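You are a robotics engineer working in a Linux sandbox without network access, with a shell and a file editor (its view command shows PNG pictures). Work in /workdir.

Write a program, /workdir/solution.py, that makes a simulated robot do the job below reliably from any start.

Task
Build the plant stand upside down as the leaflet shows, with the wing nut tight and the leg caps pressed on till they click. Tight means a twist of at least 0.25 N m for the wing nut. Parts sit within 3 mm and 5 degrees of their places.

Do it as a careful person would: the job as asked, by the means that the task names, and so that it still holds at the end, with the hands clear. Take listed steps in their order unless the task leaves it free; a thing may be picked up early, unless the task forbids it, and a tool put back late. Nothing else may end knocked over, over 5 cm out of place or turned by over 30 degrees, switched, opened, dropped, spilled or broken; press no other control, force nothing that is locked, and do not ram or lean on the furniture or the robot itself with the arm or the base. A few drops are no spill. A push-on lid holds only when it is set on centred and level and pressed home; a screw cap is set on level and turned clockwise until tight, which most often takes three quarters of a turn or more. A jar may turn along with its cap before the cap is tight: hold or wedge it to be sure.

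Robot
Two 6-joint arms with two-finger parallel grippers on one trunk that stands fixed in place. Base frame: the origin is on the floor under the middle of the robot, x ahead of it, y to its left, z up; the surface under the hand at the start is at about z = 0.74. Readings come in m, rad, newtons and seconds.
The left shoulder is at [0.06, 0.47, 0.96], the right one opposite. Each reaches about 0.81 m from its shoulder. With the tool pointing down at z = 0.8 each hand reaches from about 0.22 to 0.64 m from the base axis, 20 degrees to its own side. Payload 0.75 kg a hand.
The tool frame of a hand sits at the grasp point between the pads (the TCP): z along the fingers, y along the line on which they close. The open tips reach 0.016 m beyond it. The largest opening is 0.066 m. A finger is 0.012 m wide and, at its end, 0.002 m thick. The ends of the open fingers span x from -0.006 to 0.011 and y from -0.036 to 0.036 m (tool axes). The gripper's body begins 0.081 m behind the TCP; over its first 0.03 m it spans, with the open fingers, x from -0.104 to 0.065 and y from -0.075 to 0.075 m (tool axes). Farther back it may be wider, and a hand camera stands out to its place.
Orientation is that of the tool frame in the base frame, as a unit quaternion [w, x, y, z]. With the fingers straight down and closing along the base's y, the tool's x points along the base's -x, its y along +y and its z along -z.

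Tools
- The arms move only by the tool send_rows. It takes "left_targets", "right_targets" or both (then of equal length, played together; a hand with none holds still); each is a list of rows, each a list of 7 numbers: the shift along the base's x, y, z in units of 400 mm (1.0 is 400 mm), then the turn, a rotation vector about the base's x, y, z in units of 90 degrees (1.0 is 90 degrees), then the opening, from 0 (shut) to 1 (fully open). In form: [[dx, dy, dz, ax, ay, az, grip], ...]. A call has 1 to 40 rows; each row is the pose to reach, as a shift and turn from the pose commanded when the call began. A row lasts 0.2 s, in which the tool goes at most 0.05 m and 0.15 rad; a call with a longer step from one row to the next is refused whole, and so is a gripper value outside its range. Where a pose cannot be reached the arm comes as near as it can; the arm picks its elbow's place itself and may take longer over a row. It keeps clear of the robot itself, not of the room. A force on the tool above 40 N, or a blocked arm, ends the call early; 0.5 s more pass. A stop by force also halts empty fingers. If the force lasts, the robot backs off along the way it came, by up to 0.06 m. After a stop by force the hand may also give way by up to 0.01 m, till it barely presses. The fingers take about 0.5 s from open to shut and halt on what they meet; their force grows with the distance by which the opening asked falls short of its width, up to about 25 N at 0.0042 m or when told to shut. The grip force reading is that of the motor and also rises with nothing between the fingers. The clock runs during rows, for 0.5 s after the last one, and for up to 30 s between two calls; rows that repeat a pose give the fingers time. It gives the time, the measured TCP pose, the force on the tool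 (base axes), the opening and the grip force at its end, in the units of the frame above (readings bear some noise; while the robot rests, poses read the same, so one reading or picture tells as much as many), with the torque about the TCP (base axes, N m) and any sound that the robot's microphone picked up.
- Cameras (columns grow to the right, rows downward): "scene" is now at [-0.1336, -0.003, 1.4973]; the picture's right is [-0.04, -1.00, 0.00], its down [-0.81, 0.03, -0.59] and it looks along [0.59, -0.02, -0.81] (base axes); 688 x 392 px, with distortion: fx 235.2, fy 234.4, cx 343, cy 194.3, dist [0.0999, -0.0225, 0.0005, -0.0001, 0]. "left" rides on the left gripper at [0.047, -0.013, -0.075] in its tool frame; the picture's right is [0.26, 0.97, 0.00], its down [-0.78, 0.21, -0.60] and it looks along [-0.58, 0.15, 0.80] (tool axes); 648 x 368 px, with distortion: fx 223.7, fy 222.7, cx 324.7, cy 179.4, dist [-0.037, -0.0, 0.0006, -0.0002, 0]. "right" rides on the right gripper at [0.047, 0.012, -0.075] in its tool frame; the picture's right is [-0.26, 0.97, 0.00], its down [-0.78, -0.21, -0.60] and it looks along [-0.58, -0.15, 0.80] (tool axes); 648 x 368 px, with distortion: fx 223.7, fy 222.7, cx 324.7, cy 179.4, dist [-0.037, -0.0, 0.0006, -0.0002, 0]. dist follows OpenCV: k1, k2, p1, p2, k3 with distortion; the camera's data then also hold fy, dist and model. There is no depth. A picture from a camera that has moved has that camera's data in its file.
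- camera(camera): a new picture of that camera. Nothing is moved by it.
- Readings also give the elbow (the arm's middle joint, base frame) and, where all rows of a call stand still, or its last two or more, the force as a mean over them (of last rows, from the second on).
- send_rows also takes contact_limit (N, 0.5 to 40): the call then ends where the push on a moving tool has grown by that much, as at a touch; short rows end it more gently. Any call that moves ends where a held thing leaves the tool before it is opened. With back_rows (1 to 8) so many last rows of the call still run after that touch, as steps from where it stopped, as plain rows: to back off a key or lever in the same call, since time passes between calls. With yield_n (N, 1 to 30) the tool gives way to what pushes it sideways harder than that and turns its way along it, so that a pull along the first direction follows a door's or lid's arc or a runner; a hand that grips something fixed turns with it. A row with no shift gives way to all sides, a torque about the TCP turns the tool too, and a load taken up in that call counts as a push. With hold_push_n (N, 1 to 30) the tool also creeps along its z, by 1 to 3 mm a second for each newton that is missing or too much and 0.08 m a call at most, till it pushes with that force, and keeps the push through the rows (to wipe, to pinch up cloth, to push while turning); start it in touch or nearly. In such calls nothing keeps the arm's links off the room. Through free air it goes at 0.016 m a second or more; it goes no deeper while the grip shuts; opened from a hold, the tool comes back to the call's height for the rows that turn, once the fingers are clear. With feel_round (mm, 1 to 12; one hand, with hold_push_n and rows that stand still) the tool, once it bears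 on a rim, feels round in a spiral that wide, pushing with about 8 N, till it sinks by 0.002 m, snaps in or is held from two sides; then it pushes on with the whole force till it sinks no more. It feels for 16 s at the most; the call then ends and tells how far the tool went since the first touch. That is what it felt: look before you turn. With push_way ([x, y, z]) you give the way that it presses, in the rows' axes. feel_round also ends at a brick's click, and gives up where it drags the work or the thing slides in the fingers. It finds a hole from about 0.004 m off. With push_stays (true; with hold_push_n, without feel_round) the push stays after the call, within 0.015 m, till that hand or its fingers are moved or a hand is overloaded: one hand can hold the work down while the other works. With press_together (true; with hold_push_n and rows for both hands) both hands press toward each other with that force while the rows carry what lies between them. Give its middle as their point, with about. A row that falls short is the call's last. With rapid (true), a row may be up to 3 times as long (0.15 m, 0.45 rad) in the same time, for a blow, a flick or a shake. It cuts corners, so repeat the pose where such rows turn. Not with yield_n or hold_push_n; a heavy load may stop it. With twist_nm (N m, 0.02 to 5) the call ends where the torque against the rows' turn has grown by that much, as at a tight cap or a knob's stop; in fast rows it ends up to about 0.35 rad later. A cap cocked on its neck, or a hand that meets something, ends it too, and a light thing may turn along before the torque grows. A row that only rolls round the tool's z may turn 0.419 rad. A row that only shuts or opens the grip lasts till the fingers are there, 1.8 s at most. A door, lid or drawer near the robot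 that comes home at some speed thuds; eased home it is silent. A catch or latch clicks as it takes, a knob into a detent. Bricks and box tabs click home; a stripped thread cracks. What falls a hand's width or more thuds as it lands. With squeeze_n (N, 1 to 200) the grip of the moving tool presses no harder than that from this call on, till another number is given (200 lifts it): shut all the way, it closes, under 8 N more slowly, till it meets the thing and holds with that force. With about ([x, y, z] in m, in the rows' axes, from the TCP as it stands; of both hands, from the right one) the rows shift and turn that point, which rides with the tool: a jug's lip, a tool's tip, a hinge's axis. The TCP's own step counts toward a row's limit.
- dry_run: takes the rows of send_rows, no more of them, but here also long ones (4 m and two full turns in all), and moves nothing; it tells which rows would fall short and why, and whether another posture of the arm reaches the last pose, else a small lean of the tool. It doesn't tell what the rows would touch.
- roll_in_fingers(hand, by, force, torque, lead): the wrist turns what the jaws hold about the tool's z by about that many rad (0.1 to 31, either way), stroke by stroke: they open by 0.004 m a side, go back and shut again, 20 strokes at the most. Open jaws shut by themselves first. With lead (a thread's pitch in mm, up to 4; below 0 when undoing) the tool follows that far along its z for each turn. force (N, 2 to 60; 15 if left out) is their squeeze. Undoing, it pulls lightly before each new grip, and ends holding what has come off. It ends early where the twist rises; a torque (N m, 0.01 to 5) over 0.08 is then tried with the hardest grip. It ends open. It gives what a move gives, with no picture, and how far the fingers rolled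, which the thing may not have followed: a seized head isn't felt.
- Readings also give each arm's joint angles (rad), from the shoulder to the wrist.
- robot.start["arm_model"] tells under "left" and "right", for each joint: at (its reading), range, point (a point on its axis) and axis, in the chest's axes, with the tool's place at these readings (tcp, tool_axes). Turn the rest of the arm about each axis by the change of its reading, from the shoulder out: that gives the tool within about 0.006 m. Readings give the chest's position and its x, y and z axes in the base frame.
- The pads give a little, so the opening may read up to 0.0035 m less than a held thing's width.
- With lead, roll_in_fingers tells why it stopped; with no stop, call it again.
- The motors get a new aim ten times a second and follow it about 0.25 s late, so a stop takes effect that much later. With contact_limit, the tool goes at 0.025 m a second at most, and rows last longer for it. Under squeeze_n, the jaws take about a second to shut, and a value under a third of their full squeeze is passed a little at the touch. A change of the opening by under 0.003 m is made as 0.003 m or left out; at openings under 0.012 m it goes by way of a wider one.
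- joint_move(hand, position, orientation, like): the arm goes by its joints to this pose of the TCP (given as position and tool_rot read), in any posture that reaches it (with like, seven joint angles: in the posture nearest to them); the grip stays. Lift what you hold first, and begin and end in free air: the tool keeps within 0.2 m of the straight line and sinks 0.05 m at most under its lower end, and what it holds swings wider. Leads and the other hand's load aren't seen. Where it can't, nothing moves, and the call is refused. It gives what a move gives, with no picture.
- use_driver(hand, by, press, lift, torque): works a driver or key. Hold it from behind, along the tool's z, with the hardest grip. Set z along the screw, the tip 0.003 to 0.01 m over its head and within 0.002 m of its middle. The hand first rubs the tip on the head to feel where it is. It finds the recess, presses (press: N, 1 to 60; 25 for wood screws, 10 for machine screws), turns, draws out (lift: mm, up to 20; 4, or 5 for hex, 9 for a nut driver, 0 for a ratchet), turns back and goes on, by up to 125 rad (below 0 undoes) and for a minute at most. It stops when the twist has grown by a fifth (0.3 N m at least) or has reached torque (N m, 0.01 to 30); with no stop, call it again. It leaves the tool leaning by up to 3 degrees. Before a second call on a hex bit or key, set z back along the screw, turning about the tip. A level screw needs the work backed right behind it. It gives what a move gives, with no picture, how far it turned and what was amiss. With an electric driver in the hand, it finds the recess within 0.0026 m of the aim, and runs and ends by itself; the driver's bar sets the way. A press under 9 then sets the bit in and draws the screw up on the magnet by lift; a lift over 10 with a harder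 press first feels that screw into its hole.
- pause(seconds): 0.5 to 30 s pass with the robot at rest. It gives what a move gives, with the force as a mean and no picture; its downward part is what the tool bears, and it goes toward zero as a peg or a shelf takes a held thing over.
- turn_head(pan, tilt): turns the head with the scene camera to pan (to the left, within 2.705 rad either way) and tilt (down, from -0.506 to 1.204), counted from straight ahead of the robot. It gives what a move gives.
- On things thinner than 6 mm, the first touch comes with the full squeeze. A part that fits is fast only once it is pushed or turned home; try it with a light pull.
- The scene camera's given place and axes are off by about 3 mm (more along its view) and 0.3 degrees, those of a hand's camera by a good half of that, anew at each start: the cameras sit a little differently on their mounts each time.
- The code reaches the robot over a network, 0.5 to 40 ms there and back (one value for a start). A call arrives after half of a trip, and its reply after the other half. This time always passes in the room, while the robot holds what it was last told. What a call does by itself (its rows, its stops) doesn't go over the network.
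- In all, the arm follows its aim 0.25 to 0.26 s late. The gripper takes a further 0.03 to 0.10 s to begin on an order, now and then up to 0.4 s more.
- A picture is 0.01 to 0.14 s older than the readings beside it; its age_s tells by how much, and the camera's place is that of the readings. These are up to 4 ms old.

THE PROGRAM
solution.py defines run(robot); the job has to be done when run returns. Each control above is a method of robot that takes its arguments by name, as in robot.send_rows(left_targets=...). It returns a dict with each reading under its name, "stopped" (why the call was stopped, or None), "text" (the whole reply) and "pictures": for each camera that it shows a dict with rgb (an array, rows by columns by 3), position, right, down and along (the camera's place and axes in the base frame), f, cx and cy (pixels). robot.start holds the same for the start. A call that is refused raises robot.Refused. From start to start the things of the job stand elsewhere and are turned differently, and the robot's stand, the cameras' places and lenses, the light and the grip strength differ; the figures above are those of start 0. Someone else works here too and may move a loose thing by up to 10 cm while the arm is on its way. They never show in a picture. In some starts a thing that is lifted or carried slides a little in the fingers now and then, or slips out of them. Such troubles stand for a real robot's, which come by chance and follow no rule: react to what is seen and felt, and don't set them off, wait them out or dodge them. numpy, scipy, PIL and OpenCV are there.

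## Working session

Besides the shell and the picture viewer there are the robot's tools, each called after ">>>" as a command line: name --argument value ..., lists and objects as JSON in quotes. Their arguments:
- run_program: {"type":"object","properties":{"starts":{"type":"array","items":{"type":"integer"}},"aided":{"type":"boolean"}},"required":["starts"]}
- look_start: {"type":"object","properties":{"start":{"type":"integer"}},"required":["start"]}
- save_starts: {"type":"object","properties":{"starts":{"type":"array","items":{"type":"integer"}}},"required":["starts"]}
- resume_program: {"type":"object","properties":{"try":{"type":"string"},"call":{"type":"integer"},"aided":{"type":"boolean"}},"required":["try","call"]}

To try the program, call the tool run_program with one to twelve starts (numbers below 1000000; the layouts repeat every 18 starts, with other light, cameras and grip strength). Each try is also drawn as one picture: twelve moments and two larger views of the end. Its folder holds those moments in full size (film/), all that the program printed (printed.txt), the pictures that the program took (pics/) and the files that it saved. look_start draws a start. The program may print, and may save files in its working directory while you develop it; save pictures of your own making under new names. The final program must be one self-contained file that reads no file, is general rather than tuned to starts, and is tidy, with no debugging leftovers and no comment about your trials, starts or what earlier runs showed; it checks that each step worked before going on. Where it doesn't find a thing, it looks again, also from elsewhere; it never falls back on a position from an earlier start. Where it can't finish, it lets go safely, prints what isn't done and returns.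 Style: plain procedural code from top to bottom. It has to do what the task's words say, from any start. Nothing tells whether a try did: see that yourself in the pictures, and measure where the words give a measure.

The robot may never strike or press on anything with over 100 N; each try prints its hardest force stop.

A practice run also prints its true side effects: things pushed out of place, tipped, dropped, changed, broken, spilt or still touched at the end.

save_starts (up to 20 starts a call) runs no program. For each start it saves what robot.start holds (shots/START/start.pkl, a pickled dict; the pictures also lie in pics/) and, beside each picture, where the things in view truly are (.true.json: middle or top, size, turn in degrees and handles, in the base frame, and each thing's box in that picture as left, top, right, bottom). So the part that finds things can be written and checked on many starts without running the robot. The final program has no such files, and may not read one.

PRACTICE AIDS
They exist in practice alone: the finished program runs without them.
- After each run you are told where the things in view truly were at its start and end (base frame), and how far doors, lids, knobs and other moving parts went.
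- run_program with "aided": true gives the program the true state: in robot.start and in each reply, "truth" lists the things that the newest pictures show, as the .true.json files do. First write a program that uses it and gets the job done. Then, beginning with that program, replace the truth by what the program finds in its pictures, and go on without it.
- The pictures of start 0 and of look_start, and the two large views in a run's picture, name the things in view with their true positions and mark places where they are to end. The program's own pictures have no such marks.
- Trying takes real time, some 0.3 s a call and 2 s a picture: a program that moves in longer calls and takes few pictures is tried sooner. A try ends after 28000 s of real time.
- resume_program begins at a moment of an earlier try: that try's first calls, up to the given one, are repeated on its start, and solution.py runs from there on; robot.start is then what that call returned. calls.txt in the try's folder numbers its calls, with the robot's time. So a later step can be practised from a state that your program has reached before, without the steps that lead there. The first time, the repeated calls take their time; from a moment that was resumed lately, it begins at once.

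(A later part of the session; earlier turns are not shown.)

>>> run_program --starts '[18,19,20,21,22,23,24,25,26]' --aided true

```text
start 18: the program ran to its end; ended at 14 s after 6 calls; force stops 0; side effects: none; picture: runs/017_start18/film.png
truly, at the start (base frame, m): oak top middle [0.486, -0.124, 0.764], turned 17.0 degrees; short gold leg middle [0.348, 0.148, 0.8], turned -111.0 degrees; short gold leg middle [0.325, -0.563, 0.8], turned 140.0 degrees; short gold leg middle [0.499, -0.385, 0.8], turned -90.0 degrees; short gold leg middle [0.495, 0.159, 0.8], turned -159.0 degrees; clamp disc middle [0.326, 0.296, 0.748], turned 9.0 degrees; leg cap middle [0.295, -0.368, 0.75], turned -114.0 degrees; leg cap middle [0.266, -0.261, 0.75], turned -3.0 degrees; leg cap middle [0.315, -0.306, 0.75], turned 44.0 degrees; leg cap middle [0.626, -0.364, 0.75], turned 89.0 degrees; wing nut middle [0.502, 0.375, 0.753], turned -33.0 degrees
truly, at the end (base frame, m): oak top middle [0.486, -0.124, 0.764], turned 17.0 degrees; short gold leg middle [0.348, 0.148, 0.8], turned -111.0 degrees; short gold leg middle [0.325, -0.563, 0.8], turned 140.0 degrees; short gold leg middle [0.499, -0.385, 0.8], turned -90.0 degrees; short gold leg middle [0.495, 0.159, 0.8], turned -159.0 degrees; clamp disc middle [0.326, 0.296, 0.748], turned 9.0 degrees; leg cap middle [0.295, -0.368, 0.75], turned -114.0 degrees; leg cap middle [0.266, -0.261, 0.75], turned -3.0 degrees; leg cap middle [0.315, -0.306, 0.75], turned 44.0 degrees; leg cap middle [0.626, -0.364, 0.75], turned 89.0 degrees; wing nut middle [0.502, 0.375, 0.753], turned -33.0 degrees; stop pin middle [0.32, 0.89, 0.77], turned -90.0 degrees; stop pin middle [0.37, 0.89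, 0.77], turned -90.0 degrees; stop pin middle [0.42, 0.89, 0.77], turned -90.0 degrees; stop pin middle [0.32, 0.94, 0.77], turned -90.0 degrees; pin holder middle [0.37, 0.915, 0.751], turned -90.0 degrees
mount True
mount True

start 19: the program ran to its end; ended at 15 s after 6 calls; force stops 0; side effects: none; picture: runs/017_start19/film.png
truly, at the start (base frame, m): oak top middle [0.465, -0.134, 0.764], turned 177.0 degrees; short gold leg middle [0.388, 0.083, 0.8], turned -83.0 degrees; short gold leg middle [0.398, -0.399, 0.8], turned -109.0 degrees; short gold leg middle [0.479, -0.608, 0.8], turned -116.0 degrees; short gold leg middle [0.588, 0.099, 0.8], turned -42.0 degrees; clamp disc middle [0.53, 0.287, 0.748], turned 69.0 degrees; leg cap middle [0.38, -0.495, 0.75], turned -80.0 degrees; leg cap middle [0.54, -0.321, 0.75], turned -76.0 degrees; leg cap middle [0.337, -0.554, 0.75], turned -172.0 degrees; leg cap middle [0.549, -0.405, 0.75], turned -96.0 degrees; wing nut middle [0.375, 0.218, 0.753], turned 81.0 degrees; leaflet middle [0.794, -0.037, 0.873], turned -95.0 degrees
truly, at the end (base frame, m): oak top middle [0.465, -0.134, 0.764], turned 177.0 degrees; short gold leg middle [0.388, 0.083, 0.8], turned -83.0 degrees; short gold leg middle [0.398, -0.399, 0.8], turned -109.0 degrees; short gold leg middle [0.479, -0.608, 0.8], turned -116.0 degrees; short gold leg middle [0.588, 0.099, 0.8], turned -42.0 degrees; clamp disc middle [0.53, 0.287, 0.748], turned 69.0 degrees; leg cap middle [0.38, -0.495, 0.75], turned -80.0 degrees; leg cap middle [0.54, -0.321, 0.75], turned -76.0 degrees; leg cap middle [0.337, -0.554, 0.75], turned -172.0 degrees; leg cap middle [0.549, -0.405, 0.75], turned -96.0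 degrees; wing nut middle [0.375, 0.218, 0.753], turned 81.0 degrees; stop pin middle [0.37, 0.84, 0.77], turned -90.0 degrees; stop pin middle [0.42, 0.84, 0.77], turned -90.0 degrees; stop pin middle [0.37, 0.89, 0.77], turned -90.0 degrees; stop pin middle [0.47, 0.84, 0.77], turned -90.0 degrees; pin holder middle [0.42, 0.865, 0.751], turned -90.0 degrees
mount True
mount True

start 20: the program ran to its end; ended at 13 s after 6 calls; force stops 0; side effects: none; picture: runs/017_start20/film.png
truly, at the start (base frame, m): oak top middle [0.533, -0.041, 0.764], turned -87.0 degrees; short gold leg middle [0.468, 0.184, 0.8], turned -40.0 degrees; short gold leg middle [0.6, -0.415, 0.8], turned -84.0 degrees; short gold leg middle [0.494, -0.232, 0.8], turned -86.0 degrees; short gold leg middle [0.659, 0.263, 0.8], turned 30.0 degrees; clamp disc middle [0.471, 0.399, 0.748], turned -49.0 degrees; leg cap middle [0.531, -0.554, 0.75], turned 26.0 degrees; leg cap middle [0.408, -0.386, 0.75], turned -124.0 degrees; leg cap middle [0.375, -0.237, 0.75], turned -146.0 degrees; leg cap middle [0.594, -0.201, 0.75], turned 165.0 degrees; wing nut middle [0.642, 0.449, 0.753], turned 118.0 degrees
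truly, at the end (base frame, m): oak top middle [0.533, -0.041, 0.764], turned -87.0 degrees; short gold leg middle [0.468, 0.184, 0.8], turned -40.0 degrees; short gold leg middle [0.6, -0.415, 0.8], turned -84.0 degrees; short gold leg middle [0.494, -0.232, 0.8], turned -86.0 degrees; short gold leg middle [0.659, 0.263, 0.8], turned 30.0 degrees; clamp disc middle [0.471, 0.399, 0.748], turned -49.0 degrees; leg cap middle [0.531, -0.554, 0.75], turned 26.0 degrees; leg cap middle [0.408, -0.386, 0.75], turned -124.0 degrees; leg cap middle [0.375, -0.237, 0.75], turned -146.0 degrees; leg cap middle [0.594, -0.201, 0.75], turned 165.0 degrees; wing nut middle [0.642, 0.449, 0.753], turned 118.0 degrees; stop pin middle [0.42, 0.94, 0.77], turned -90.0 degrees
mount True
mount True

start 21: the program ran to its end; ended at 13 s after 6 calls; force stops 0; side effects: none; picture: runs/017_start21/film.png
truly, at the start (base frame, m): oak top middle [0.479, -0.057, 0.764], turned -9.0 degrees; short gold leg middle [0.395, 0.19, 0.8], turned -162.0 degrees; short gold leg middle [0.411, -0.323, 0.8], turned 91.0 degrees; short gold leg middle [0.612, -0.35, 0.8], turned 96.0 degrees; short gold leg middle [0.544, 0.24, 0.8], turned -74.0 degrees; clamp disc middle [0.365, 0.326, 0.748], turned -5.0 degrees; leg cap middle [0.552, -0.472, 0.75], turned -105.0 degrees; leg cap middle [0.567, -0.241, 0.75], turned -141.0 degrees; leg cap middle [0.39, -0.445, 0.75], turned 80.0 degrees; leg cap middle [0.439, -0.404, 0.75], turned -156.0 degrees; wing nut middle [0.717, 0.327, 0.753], turned -14.0 degrees
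truly, at the end (base frame, m): oak top middle [0.479, -0.057, 0.764], turned -9.0 degrees; short gold leg middle [0.395, 0.19, 0.8], turned -162.0 degrees; short gold leg middle [0.411, -0.323, 0.8], turned 91.0 degrees; short gold leg middle [0.612, -0.35, 0.8], turned 96.0 degrees; short gold leg middle [0.544, 0.24, 0.8], turned -74.0 degrees; clamp disc middle [0.365, 0.326, 0.748], turned -5.0 degrees; leg cap middle [0.552, -0.472, 0.75], turned -105.0 degrees; leg cap middle [0.567, -0.241, 0.75], turned -141.0 degrees; leg cap middle [0.39, -0.445, 0.75], turned 80.0 degrees; leg cap middle [0.439, -0.404, 0.75], turned -156.0 degrees; wing nut middle [0.717, 0.327, 0.753], turned -14.0 degrees; stop pin middle [0.37, 0.89, 0.77], turned -90.0 degrees; stop pin middle [0.42, 0.89, 0.77], turned -90.0 degrees; stop pin middle [0.47, 0.89, 0.77], turned -90.0 degrees; stop pin middle [0.37, 0.94, 0.77], turned -90.0 degrees; pin holder middle [0.42, 0.915, 0.751], turned -90.0 degrees
mount True
mount True

start 22: the program ran to its end; ended at 14 s after 6 calls; force stops 0; side effects: none; picture: runs/017_start22/film.png
truly, at the start (base frame, m): oak top middle [0.472, -0.12, 0.764], turned -176.0 degrees; short gold leg middle [0.452, 0.123, 0.8], turned 69.0 degrees; short gold leg middle [0.379, -0.534, 0.8], turned -146.0 degrees; short gold leg middle [0.459, -0.352, 0.8], turned 9.0 degrees; short gold leg middle [0.606, 0.108, 0.8], turned -51.0 degrees; clamp disc middle [0.446, 0.305, 0.748], turned 112.0 degrees; leg cap middle [0.561, -0.356, 0.75], turned -160.0 degrees; leg cap middle [0.314, -0.207, 0.75], turned -95.0 degrees; leg cap middle [0.545, -0.469, 0.75], turned -144.0 degrees; leg cap middle [0.315, -0.061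, 0.75], turned -174.0 degrees; wing nut middle [0.601, 0.28, 0.753], turned -119.0 degrees
truly, at the end (base frame, m): oak top middle [0.472, -0.12, 0.764], turned -176.0 degrees; short gold leg middle [0.452, 0.123, 0.8], turned 69.0 degrees; short gold leg middle [0.379, -0.534, 0.8], turned -146.0 degrees; short gold leg middle [0.459, -0.352, 0.8], turned 9.0 degrees; short gold leg middle [0.606, 0.108, 0.8], turned -51.0 degrees; clamp disc middle [0.446, 0.305, 0.748], turned 112.0 degrees; leg cap middle [0.561, -0.356, 0.75], turned -160.0 degrees; leg cap middle [0.314, -0.207, 0.75], turned -95.0 degrees; leg cap middle [0.545, -0.469, 0.75], turned -144.0 degrees; leg cap middle [0.315, -0.061, 0.75], turned -174.0 degrees; wing nut middle [0.601, 0.28, 0.753], turned -119.0 degrees; stop pin middle [0.37, 0.89, 0.77], turned -90.0 degrees; stop pin middle [0.42, 0.89, 0.77], turned -90.0 degrees; stop pin middle [0.47, 0.89, 0.77], turned -90.0 degrees; stop pin middle [0.37, 0.94, 0.77], turned -90.0 degrees; pin holder middle [0.42, 0.915, 0.751], turned -90.0 degrees
mount True
mount True

start 23: the program ran to its end; ended at 13 s after 6 calls; force stops 0; side effects: none; picture: runs/017_start23/film.png
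truly, at the start (base frame, m): oak top middle [0.41, 0.075, 0.764], turned -90.0 degrees; short gold leg middle [0.34, 0.26, 0.8], turned -87.0 degrees; short gold leg middle [0.335, -0.165, 0.8], turned -16.0 degrees; short gold leg middle [0.491, -0.155, 0.8], turned 92.0 degrees; short gold leg middle [0.515, 0.294, 0.8], turned 113.0 degrees; clamp disc middle [0.365, 0.561, 0.748], turned -106.0 degrees; leg cap middle [0.558, -0.327, 0.75], turned 116.0 degrees; leg cap middle [0.37, -0.303, 0.75], turned 82.0 degrees; leg cap middle [0.33, -0.259, 0.75], turned -170.0 degrees; leg cap middle [0.315, -0.394, 0.75], turned 27.0 degrees; wing nut middle [0.247, 0.464, 0.753], turned -98.0 degrees; leaflet middle [0.703, 0.037, 0.873], turned -91.0 degrees
truly, at the end (base frame, m): oak top middle [0.41, 0.075, 0.764], turned -90.0 degrees; short gold leg middle [0.34, 0.26, 0.8], turned -87.0 degrees; short gold leg middle [0.335, -0.165, 0.8], turned -16.0 degrees; short gold leg middle [0.491, -0.155, 0.8], turned 92.0 degrees; short gold leg middle [0.515, 0.294, 0.8], turned 113.0 degrees; clamp disc middle [0.365, 0.561, 0.748], turned -106.0 degrees; leg cap middle [0.558, -0.327, 0.75], turned 116.0 degrees; leg cap middle [0.37, -0.303, 0.75], turned 82.0 degrees; leg cap middle [0.33, -0.259, 0.75], turned -170.0 degrees; leg cap middle [0.315, -0.394, 0.75], turned 27.0 degrees; wing nut middle [0.247, 0.464, 0.753], turned -98.0 degrees
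mount True
mount True

start 24: the program ran to its end; ended at 13 s after 6 calls; force stops 0; side effects: none; picture: runs/017_start24/film.png
truly, at the start (base frame, m): oak top middle [0.39, 0.008, 0.764], turned -90.0 degrees; short gold leg middle [0.279, 0.255, 0.8], turned -73.0 degrees; short gold leg middle [0.468, -0.33, 0.8], turned -94.0 degrees; short gold leg middle [0.31, -0.211, 0.8], turned 86.0 degrees; short gold leg middle [0.451, 0.251, 0.8], turned -6.0 degrees; clamp disc middle [0.246, 0.493, 0.748], turned 127.0 degrees; leg cap middle [0.267, -0.369, 0.75], turned 103.0 degrees; leg cap middle [0.218, 0.023, 0.75], turned -28.0 degrees; leg cap middle [0.457, -0.192, 0.75], turned 78.0 degrees; leg cap middle [0.403, -0.431, 0.75], turned -77.0 degrees; wing nut middle [0.395, 0.372, 0.753], turned 44.0 degrees; leaflet middle [0.691, -0.081, 0.873], turned -92.0 degrees
truly, at the end (base frame, m): oak top middle [0.39, 0.008, 0.764], turned -90.0 degrees; short gold leg middle [0.279, 0.255, 0.8], turned -73.0 degrees; short gold leg middle [0.468, -0.33, 0.8], turned -94.0 degrees; short gold leg middle [0.31, -0.211, 0.8], turned 86.0 degrees; short gold leg middle [0.451, 0.251, 0.8], turned -6.0 degrees; clamp disc middle [0.246, 0.493, 0.748], turned 127.0 degrees; leg cap middle [0.267, -0.369, 0.75], turned 103.0 degrees; leg cap middle [0.218, 0.023, 0.75], turned -28.0 degrees; leg cap middle [0.457, -0.192, 0.75], turned 78.0 degrees; leg cap middle [0.403, -0.431, 0.75], turned -77.0 degrees; wing nut middle [0.395, 0.372, 0.753], turned 44.0 degrees
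mount True
mount True

start 25: the program ran to its end; ended at 13 s after 6 calls; force stops 0; side effects: none; picture: runs/017_start25/film.png
truly, at the start (base frame, m): oak top middle [0.449, 0.046, 0.764], turned -35.0 degrees; short gold leg middle [0.322, 0.329, 0.8], turned -180.0 degrees; short gold leg middle [0.437, -0.227, 0.8], turned 112.0 degrees; short gold leg middle [0.595, -0.377, 0.8], turned -133.0 degrees; short gold leg middle [0.589, 0.457, 0.8], turned 48.0 degrees; clamp disc middle [0.368, 0.46, 0.748], turned 174.0 degrees; leg cap middle [0.532, -0.163, 0.75], turned 40.0 degrees; leg cap middle [0.632, -0.171, 0.75], turned 24.0 degrees; leg cap middle [0.289, -0.492, 0.75], turned -129.0 degrees; wing nut middle [0.489, 0.246, 0.753], turned -7.0 degrees
truly, at the end (base frame, m): oak top middle [0.449, 0.046, 0.764], turned -35.0 degrees; short gold leg middle [0.322, 0.329, 0.8], turned -180.0 degrees; short gold leg middle [0.437, -0.227, 0.8], turned 112.0 degrees; short gold leg middle [0.595, -0.377, 0.8], turned -133.0 degrees; short gold leg middle [0.589, 0.457, 0.8], turned 48.0 degrees; clamp disc middle [0.368, 0.46, 0.748], turned 174.0 degrees; leg cap middle [0.532, -0.163, 0.75], turned 40.0 degrees; leg cap middle [0.632, -0.171, 0.75], turned 24.0 degrees; leg cap middle [0.289, -0.492, 0.75], turned -129.0 degrees; leg cap middle [0.55, -0.277, 0.75], turned -20.0 degrees; wing nut middle [0.489, 0.246, 0.753], turned -7.0 degrees
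mount True
mount True

start 26: the program ran to its end; ended at 13 s after 6 calls; force stops 0; side effects: none; picture: runs/017_start26/film.png
truly, at the start (base frame, m): oak top middle [0.4, 0.032, 0.764], turned -86.0 degrees; short gold leg middle [0.37, 0.254, 0.8], turned 33.0 degrees; short gold leg middle [0.414, -0.216, 0.8], turned -101.0 degrees; short gold leg middle [0.572, -0.235, 0.8], turned 123.0 degrees; short gold leg middle [0.528, 0.258, 0.8], turned -126.0 degrees; clamp disc middle [0.377, 0.47, 0.748], turned -121.0 degrees; leg cap middle [0.301, -0.179, 0.75], turned 169.0 degrees; leg cap middle [0.328, -0.321, 0.75], turned -158.0 degrees; leg cap middle [0.423, -0.348, 0.75], turned 67.0 degrees; leg cap middle [0.302, -0.46, 0.75], turned -63.0 degrees; wing nut middle [0.509, 0.378, 0.753], turned -30.0 degrees
truly, at the end (base frame, m): oak top middle [0.4, 0.032, 0.764], turned -86.0 degrees; short gold leg middle [0.37, 0.254, 0.8], turned 33.0 degrees; short gold leg middle [0.414, -0.216, 0.8], turned -101.0 degrees; short gold leg middle [0.572, -0.235, 0.8], turned 123.0 degrees; short gold leg middle [0.528, 0.258, 0.8], turned -126.0 degrees; clamp disc middle [0.377, 0.47, 0.748], turned -121.0 degrees; leg cap middle [0.301, -0.179, 0.75], turned 169.0 degrees; leg cap middle [0.328, -0.321, 0.75], turned -158.0 degrees; leg cap middle [0.423, -0.348, 0.75], turned 67.0 degrees; leg cap middle [0.302, -0.46, 0.75], turned -63.0 degrees; wing nut middle [0.509, 0.378, 0.753], turned -30.0 degrees
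mount True
mount True
```

>>> run_program --starts '[27,28,29,30,31,32,33,34,35]' --aided true

```text
start 27: the program ran to its end; ended at 14 s after 6 calls; force stops 0; side effects: none; picture: runs/018_start27/film.png
truly, at the start (base frame, m): oak top middle [0.451, -0.098, 0.764], turned -94.0 degrees; short gold leg middle [0.328, 0.13, 0.8], turned -148.0 degrees; short gold leg middle [0.313, -0.325, 0.8], turned -144.0 degrees; short gold leg middle [0.518, -0.378, 0.8], turned 164.0 degrees; short gold leg middle [0.511, 0.128, 0.8], turned 11.0 degrees; clamp disc middle [0.337, 0.39, 0.748], turned -99.0 degrees; leg cap middle [0.398, -0.435, 0.75], turned 133.0 degrees; leg cap middle [0.46, -0.506, 0.75], turned 82.0 degrees; leg cap middle [0.417, -0.372, 0.75], turned -78.0 degrees; leg cap middle [0.28, -0.485, 0.75], turned -58.0 degrees; wing nut middle [0.516, 0.228, 0.753], turned 117.0 degrees
truly, at the end (base frame, m): oak top middle [0.451, -0.098, 0.764], turned -94.0 degrees; short gold leg middle [0.328, 0.13, 0.8], turned -148.0 degrees; short gold leg middle [0.313, -0.325, 0.8], turned -144.0 degrees; short gold leg middle [0.518, -0.378, 0.8], turned 164.0 degrees; short gold leg middle [0.511, 0.128, 0.8], turned 11.0 degrees; clamp disc middle [0.337, 0.39, 0.748], turned -99.0 degrees; leg cap middle [0.398, -0.435, 0.75], turned 133.0 degrees; leg cap middle [0.46, -0.506, 0.75], turned 82.0 degrees; leg cap middle [0.417, -0.372, 0.75], turned -78.0 degrees; leg cap middle [0.28, -0.485, 0.75], turned -58.0 degrees; wing nut middle [0.516, 0.228, 0.753], turned 117.0 degrees; stop pin middle [0.27, 0.89, 0.77], turned -90.0 degrees; stop pin middle [0.32, 0.89, 0.77], turned -90.0 degrees; stop pin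 middle [0.37, 0.89, 0.77], turned -90.0 degrees; pin holder middle [0.32, 0.915, 0.751], turned -90.0 degrees; stop pin middle [0.27, 0.94, 0.77], turned -90.0 degrees
mount True
mount True

start 28: the program ran to its end; ended at 13 s after 6 calls; force stops 0; side effects: none; picture: runs/018_start28/film.png
truly, at the start (base frame, m): oak top middle [0.474, -0.06, 0.764], turned 77.0 degrees; short gold leg middle [0.39, 0.202, 0.8], turned -91.0 degrees; short gold leg middle [0.43, -0.307, 0.8], turned 21.0 degrees; short gold leg middle [0.689, -0.444, 0.8], turned -111.0 degrees; short gold leg middle [0.688, 0.243, 0.8], turned -127.0 degrees; clamp disc middle [0.518, 0.369, 0.748], turned -136.0 degrees; leg cap middle [0.559, -0.284, 0.75], turned 70.0 degrees; leg cap middle [0.504, -0.483, 0.75], turned 176.0 degrees; leg cap middle [0.619, -0.248, 0.75], turned 94.0 degrees; leg cap middle [0.369, -0.44, 0.75], turned -63.0 degrees; wing nut middle [0.545, 0.256, 0.753], turned -111.0 degrees
truly, at the end (base frame, m): oak top middle [0.474, -0.06, 0.764], turned 77.0 degrees; short gold leg middle [0.39, 0.202, 0.8], turned -91.0 degrees; short gold leg middle [0.43, -0.307, 0.8], turned 21.0 degrees; short gold leg middle [0.689, -0.444, 0.8], turned -111.0 degrees; short gold leg middle [0.688, 0.243, 0.8], turned -127.0 degrees; clamp disc middle [0.518, 0.369, 0.748], turned -136.0 degrees; leg cap middle [0.559, -0.284, 0.75], turned 70.0 degrees; leg cap middle [0.504, -0.483, 0.75], turned 176.0 degrees; leg cap middle [0.619, -0.248, 0.75], turned 94.0 degrees; leg cap middle [0.369, -0.44, 0.75], turned -63.0 degrees; wing nut middle [0.545, 0.256, 0.753], turned -111.0 degrees; stop pin middle [0.37, 0.89, 0.77],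 turned -90.0 degrees; stop pin middle [0.42, 0.89, 0.77], turned -90.0 degrees; stop pin middle [0.47, 0.89, 0.77], turned -90.0 degrees; stop pin middle [0.37, 0.94, 0.77], turned -90.0 degrees; pin holder middle [0.42, 0.915, 0.751], turned -90.0 degrees
mount True
mount True

start 29: the program ran to its end; ended at 13 s after 6 calls; force stops 0; side effects: none; picture: runs/018_start29/film.png
truly, at the start (base frame, m): oak top middle [0.479, -0.01, 0.764], turned -91.0 degrees; short gold leg middle [0.362, 0.199, 0.8], turned 156.0 degrees; short gold leg middle [0.394, -0.225, 0.8], turned -24.0 degrees; short gold leg middle [0.36, -0.536, 0.8], turned 121.0 degrees; short gold leg middle [0.508, 0.251, 0.8], turned -171.0 degrees; clamp disc middle [0.42, 0.442, 0.748], turned -140.0 degrees; leg cap middle [0.612, -0.435, 0.75], turned 177.0 degrees; leg cap middle [0.644, -0.245, 0.75], turned 8.0 degrees; leg cap middle [0.399, -0.431, 0.75], turned -63.0 degrees; leg cap middle [0.296, -0.398, 0.75], turned 114.0 degrees; wing nut middle [0.627, 0.336, 0.753], turned -31.0 degrees
truly, at the end (base frame, m): oak top middle [0.479, -0.01, 0.764], turned -91.0 degrees; short gold leg middle [0.362, 0.199, 0.8], turned 156.0 degrees; short gold leg middle [0.394, -0.225, 0.8], turned -24.0 degrees; short gold leg middle [0.36, -0.536, 0.8], turned 121.0 degrees; short gold leg middle [0.508, 0.251, 0.8], turned -171.0 degrees; clamp disc middle [0.42, 0.442, 0.748], turned -140.0 degrees; leg cap middle [0.612, -0.435, 0.75], turned 177.0 degrees; leg cap middle [0.644, -0.245, 0.75], turned 8.0 degrees; leg cap middle [0.399, -0.431, 0.75], turned -63.0 degrees; leg cap middle [0.296, -0.398, 0.75], turned 114.0 degrees; wing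 nut middle [0.627, 0.336, 0.753], turned -31.0 degrees; stop pin middle [0.32, 0.94, 0.77], turned -90.0 degrees; stop pin middle [0.37, 0.94, 0.77], turned -90.0 degrees; stop pin middle [0.42, 0.94, 0.77], turned -90.0 degrees
mount True
mount True

start 30: the program ran to its end; ended at 13 s after 6 calls; force stops 0; side effects: none; picture: runs/018_start30/film.png
truly, at the start (base frame, m): oak top middle [0.537, 0.084, 0.764], turned -100.0 degrees; short gold leg middle [0.388, 0.396, 0.8], turned -109.0 degrees; short gold leg middle [0.408, -0.193, 0.8], turned 125.0 degrees; short gold leg middle [0.677, -0.224, 0.8], turned 171.0 degrees; short gold leg middle [0.618, 0.3, 0.8], turned -76.0 degrees; clamp disc middle [0.464, 0.568, 0.748], turned -85.0 degrees; leg cap middle [0.476, -0.374, 0.75], turned 114.0 degrees; leg cap middle [0.453, -0.423, 0.75], turned 95.0 degrees; leg cap middle [0.511, -0.247, 0.75], turned -79.0 degrees; leg cap middle [0.511, -0.291, 0.75], turned -74.0 degrees; wing nut middle [0.618, 0.428, 0.753], turned 71.0 degrees
truly, at the end (base frame, m): oak top middle [0.537, 0.084, 0.764], turned -100.0 degrees; short gold leg middle [0.388, 0.396, 0.8], turned -109.0 degrees; short gold leg middle [0.408, -0.193, 0.8], turned 125.0 degrees; short gold leg middle [0.677, -0.224, 0.8], turned 171.0 degrees; short gold leg middle [0.618, 0.3, 0.8], turned -76.0 degrees; clamp disc middle [0.464, 0.568, 0.748], turned -85.0 degrees; leg cap middle [0.476, -0.374, 0.75], turned 114.0 degrees; leg cap middle [0.453, -0.423, 0.75], turned 95.0 degrees; leg cap middle [0.511, -0.247, 0.75], turned -79.0 degrees; leg cap middle [0.511, -0.291, 0.75], turned -74.0 degrees; wing nut middle [0.618, 0.428, 0.753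], turned 71.0 degrees
mount True
mount True

start 31: the program ran to its end; ended at 13 s after 6 calls; force stops 0; side effects: none; picture: runs/018_start31/film.png
truly, at the start (base frame, m): oak top middle [0.42, 0.034, 0.764], turned -100.0 degrees; short gold leg middle [0.351, 0.256, 0.8], turned 3.0 degrees; short gold leg middle [0.323, -0.213, 0.8], turned -148.0 degrees; short gold leg middle [0.52, -0.265, 0.8], turned 1.0 degrees; short gold leg middle [0.508, 0.306, 0.8], turned 2.0 degrees; clamp disc middle [0.433, 0.454, 0.748], turned 172.0 degrees; leg cap middle [0.418, -0.284, 0.75], turned 84.0 degrees; leg cap middle [0.441, -0.357, 0.75], turned 120.0 degrees; leg cap middle [0.344, -0.375, 0.75], turned -123.0 degrees; leg cap middle [0.284, -0.436, 0.75], turned 7.0 degrees; wing nut middle [0.656, 0.329, 0.753], turned 149.0 degrees
truly, at the end (base frame, m): oak top middle [0.42, 0.034, 0.764], turned -100.0 degrees; short gold leg middle [0.351, 0.256, 0.8], turned 3.0 degrees; short gold leg middle [0.323, -0.213, 0.8], turned -148.0 degrees; short gold leg middle [0.52, -0.265, 0.8], turned 1.0 degrees; short gold leg middle [0.508, 0.306, 0.8], turned 2.0 degrees; clamp disc middle [0.433, 0.454, 0.748], turned 172.0 degrees; leg cap middle [0.418, -0.284, 0.75], turned 84.0 degrees; leg cap middle [0.441, -0.357, 0.75], turned 120.0 degrees; leg cap middle [0.344, -0.375, 0.75], turned -123.0 degrees; leg cap middle [0.284, -0.436, 0.75], turned 7.0 degrees; wing nut middle [0.656, 0.329, 0.753], turned 149.0 degrees
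mount True
mount True

start 32: the program ran to its end; ended at 15 s after 6 calls; force stops 0; side effects: none; picture: runs/018_start32/film.png
truly, at the start (base frame, m): oak top middle [0.496, -0.085, 0.764], turned -2.0 degrees; short gold leg middle [0.33, 0.131, 0.8], turned -110.0 degrees; short gold leg middle [0.347, -0.418, 0.8], turned 106.0 degrees; short gold leg middle [0.569, -0.314, 0.8], turned -20.0 degrees; short gold leg middle [0.541, 0.238, 0.8], turned -171.0 degrees; clamp disc middle [0.331, 0.386, 0.748], turned 58.0 degrees; leg cap middle [0.551, -0.43, 0.75], turned -140.0 degrees; leg cap middle [0.322, -0.186, 0.75], turned -52.0 degrees; leg cap middle [0.457, -0.458, 0.75], turned 22.0 degrees; leg cap middle [0.458, -0.357, 0.75], turned 64.0 degrees; wing nut middle [0.332, 0.247, 0.753], turned 72.0 degrees
truly, at the end (base frame, m): oak top middle [0.496, -0.085, 0.764], turned -2.0 degrees; short gold leg middle [0.33, 0.131, 0.8], turned -110.0 degrees; short gold leg middle [0.347, -0.418, 0.8], turned 106.0 degrees; short gold leg middle [0.569, -0.314, 0.8], turned -20.0 degrees; short gold leg middle [0.541, 0.238, 0.8], turned -171.0 degrees; clamp disc middle [0.331, 0.386, 0.748], turned 58.0 degrees; leg cap middle [0.551, -0.43, 0.75], turned -140.0 degrees; leg cap middle [0.322, -0.186, 0.75], turned -52.0 degrees; leg cap middle [0.457, -0.458, 0.75], turned 22.0 degrees; leg cap middle [0.458, -0.357, 0.75], turned 64.0 degrees; wing nut middle [0.332, 0.247, 0.753], turned 72.0 degrees; stop pin middle [0.32, 0.94, 0.77], turned -90.0 degrees; stop pin middle [0.37, 0.94, 0.77], turned -90.0 degrees; stop pin middle [0.42, 0.94, 0.77], turned -90.0 degrees
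mount True
mount True

start 33: the program ran to its end; ended at 13 s after 6 calls; force stops 0; side effects: none; picture: runs/018_start33/film.png
truly, at the start (base frame, m): oak top middle [0.462, 0.034, 0.764], turned -85.0 degrees; short gold leg middle [0.378, 0.299, 0.8], turned 146.0 degrees; short gold leg middle [0.443, -0.236, 0.8], turned 147.0 degrees; short gold leg middle [0.602, -0.216, 0.8], turned 98.0 degrees; short gold leg middle [0.561, 0.241, 0.8], turned 167.0 degrees; clamp disc middle [0.462, 0.5, 0.748], turned 120.0 degrees; leg cap middle [0.452, -0.394, 0.75], turned 121.0 degrees; leg cap middle [0.331, -0.129, 0.75], turned -9.0 degrees; leg cap middle [0.556, -0.435, 0.75], turned 70.0 degrees; leg cap middle [0.553, -0.131, 0.75], turned -3.0 degrees; wing nut middle [0.626, 0.351, 0.753], turned -12.0 degrees
truly, at the end (base frame, m): oak top middle [0.462, 0.034, 0.764], turned -85.0 degrees; short gold leg middle [0.378, 0.299, 0.8], turned 146.0 degrees; short gold leg middle [0.443, -0.236, 0.8], turned 147.0 degrees; short gold leg middle [0.602, -0.216, 0.8], turned 98.0 degrees; short gold leg middle [0.561, 0.241, 0.8], turned 167.0 degrees; clamp disc middle [0.462, 0.5, 0.748], turned 120.0 degrees; leg cap middle [0.452, -0.394, 0.75], turned 121.0 degrees; leg cap middle [0.331, -0.129, 0.75], turned -9.0 degrees; leg cap middle [0.556, -0.435, 0.75], turned 70.0 degrees; leg cap middle [0.553, -0.131, 0.75], turned -3.0 degrees; wing nut middle [0.626, 0.351, 0.753], turned -12.0 degrees
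mount True
mount True

start 34: the program ran to its end; ended at 13 s after 6 calls; force stops 0; side effects: none; picture: runs/018_start34/film.png
truly, at the start (base frame, m): oak top middle [0.381, 0.032, 0.764], turned -87.0 degrees; short gold leg middle [0.596, 0.369, 0.8], turned -86.0 degrees; short gold leg middle [0.559, -0.315, 0.8], turned 86.0 degrees; short gold leg middle [0.554, -0.198, 0.8], turned 1.0 degrees; short gold leg middle [0.444, 0.284, 0.8], turned -76.0 degrees; clamp disc middle [0.396, 0.436, 0.748], turned 14.0 degrees; leg cap middle [0.364, -0.472, 0.75], turned -112.0 degrees; leg cap middle [0.457, -0.348, 0.75], turned -23.0 degrees; leg cap middle [0.266, -0.195, 0.75], turned 168.0 degrees; leg cap middle [0.599, -0.409, 0.75], turned -5.0 degrees; wing nut middle [0.305, 0.295, 0.753], turned 48.0 degrees; leaflet middle [0.739, 0.077, 0.873], turned -85.0 degrees
truly, at the end (base frame, m): oak top middle [0.381, 0.032, 0.764], turned -87.0 degrees; short gold leg middle [0.596, 0.369, 0.8], turned -86.0 degrees; short gold leg middle [0.559, -0.315, 0.8], turned 86.0 degrees; short gold leg middle [0.554, -0.198, 0.8], turned 1.0 degrees; short gold leg middle [0.444, 0.284, 0.8], turned -76.0 degrees; clamp disc middle [0.396, 0.436, 0.748], turned 14.0 degrees; leg cap middle [0.364, -0.472, 0.75], turned -112.0 degrees; leg cap middle [0.457, -0.348, 0.75], turned -23.0 degrees; leg cap middle [0.266, -0.195, 0.75], turned 168.0 degrees; leg cap middle [0.599, -0.409, 0.75], turned -5.0 degrees; wing nut middle [0.305, 0.295, 0.753], turned 48.0 degrees
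mount True
mount True

start 35: the program ran to its end; ended at 13 s after 6 calls; force stops 0; side effects: none; picture: runs/018_start35/film.png
truly, at the start (base frame, m): oak top middle [0.407, -0.125, 0.764], turned -79.0 degrees; short gold leg middle [0.399, 0.099, 0.8], turned 27.0 degrees; short gold leg middle [0.577, -0.495, 0.8], turned -3.0 degrees; short gold leg middle [0.387, -0.551, 0.8], turned 147.0 degrees; short gold leg middle [0.552, 0.126, 0.8], turned 122.0 degrees; clamp disc middle [0.431, 0.308, 0.748], turned -135.0 degrees; leg cap middle [0.257, -0.493, 0.75], turned 14.0 degrees; leg cap middle [0.38, -0.341, 0.75], turned 153.0 degrees; leg cap middle [0.412, -0.398, 0.75], turned -52.0 degrees; leg cap middle [0.591, -0.237, 0.75], turned -17.0 degrees; wing nut middle [0.663, 0.243, 0.753], turned -9.0 degrees
truly, at the end (base frame, m): oak top middle [0.407, -0.125, 0.764], turned -79.0 degrees; short gold leg middle [0.399, 0.099, 0.8], turned 27.0 degrees; short gold leg middle [0.577, -0.495, 0.8], turned -3.0 degrees; short gold leg middle [0.387, -0.551, 0.8], turned 147.0 degrees; short gold leg middle [0.552, 0.126, 0.8], turned 122.0 degrees; clamp disc middle [0.431, 0.308, 0.748], turned -135.0 degrees; leg cap middle [0.257, -0.493, 0.75], turned 14.0 degrees; leg cap middle [0.38, -0.341, 0.75], turned 153.0 degrees; leg cap middle [0.412, -0.398, 0.75], turned -52.0 degrees; leg cap middle [0.591, -0.237, 0.75], turned -17.0 degrees; wing nut middle [0.663, 0.243, 0.753], turned -9.0 degrees; stop pin middle [0.32, 0.84, 0.77], turned -90.0 degrees; stop pin middle [0.37, 0.84, 0.77], turned -90.0 degrees; stop pin middle [0.42, 0.84, 0.77], turned -90.0 degrees; stop pin middle [0.32, 0.89, 0.77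], turned -90.0 degrees; pin holder middle [0.37, 0.865, 0.751], turned -90.0 degrees
mount True
mount True
```

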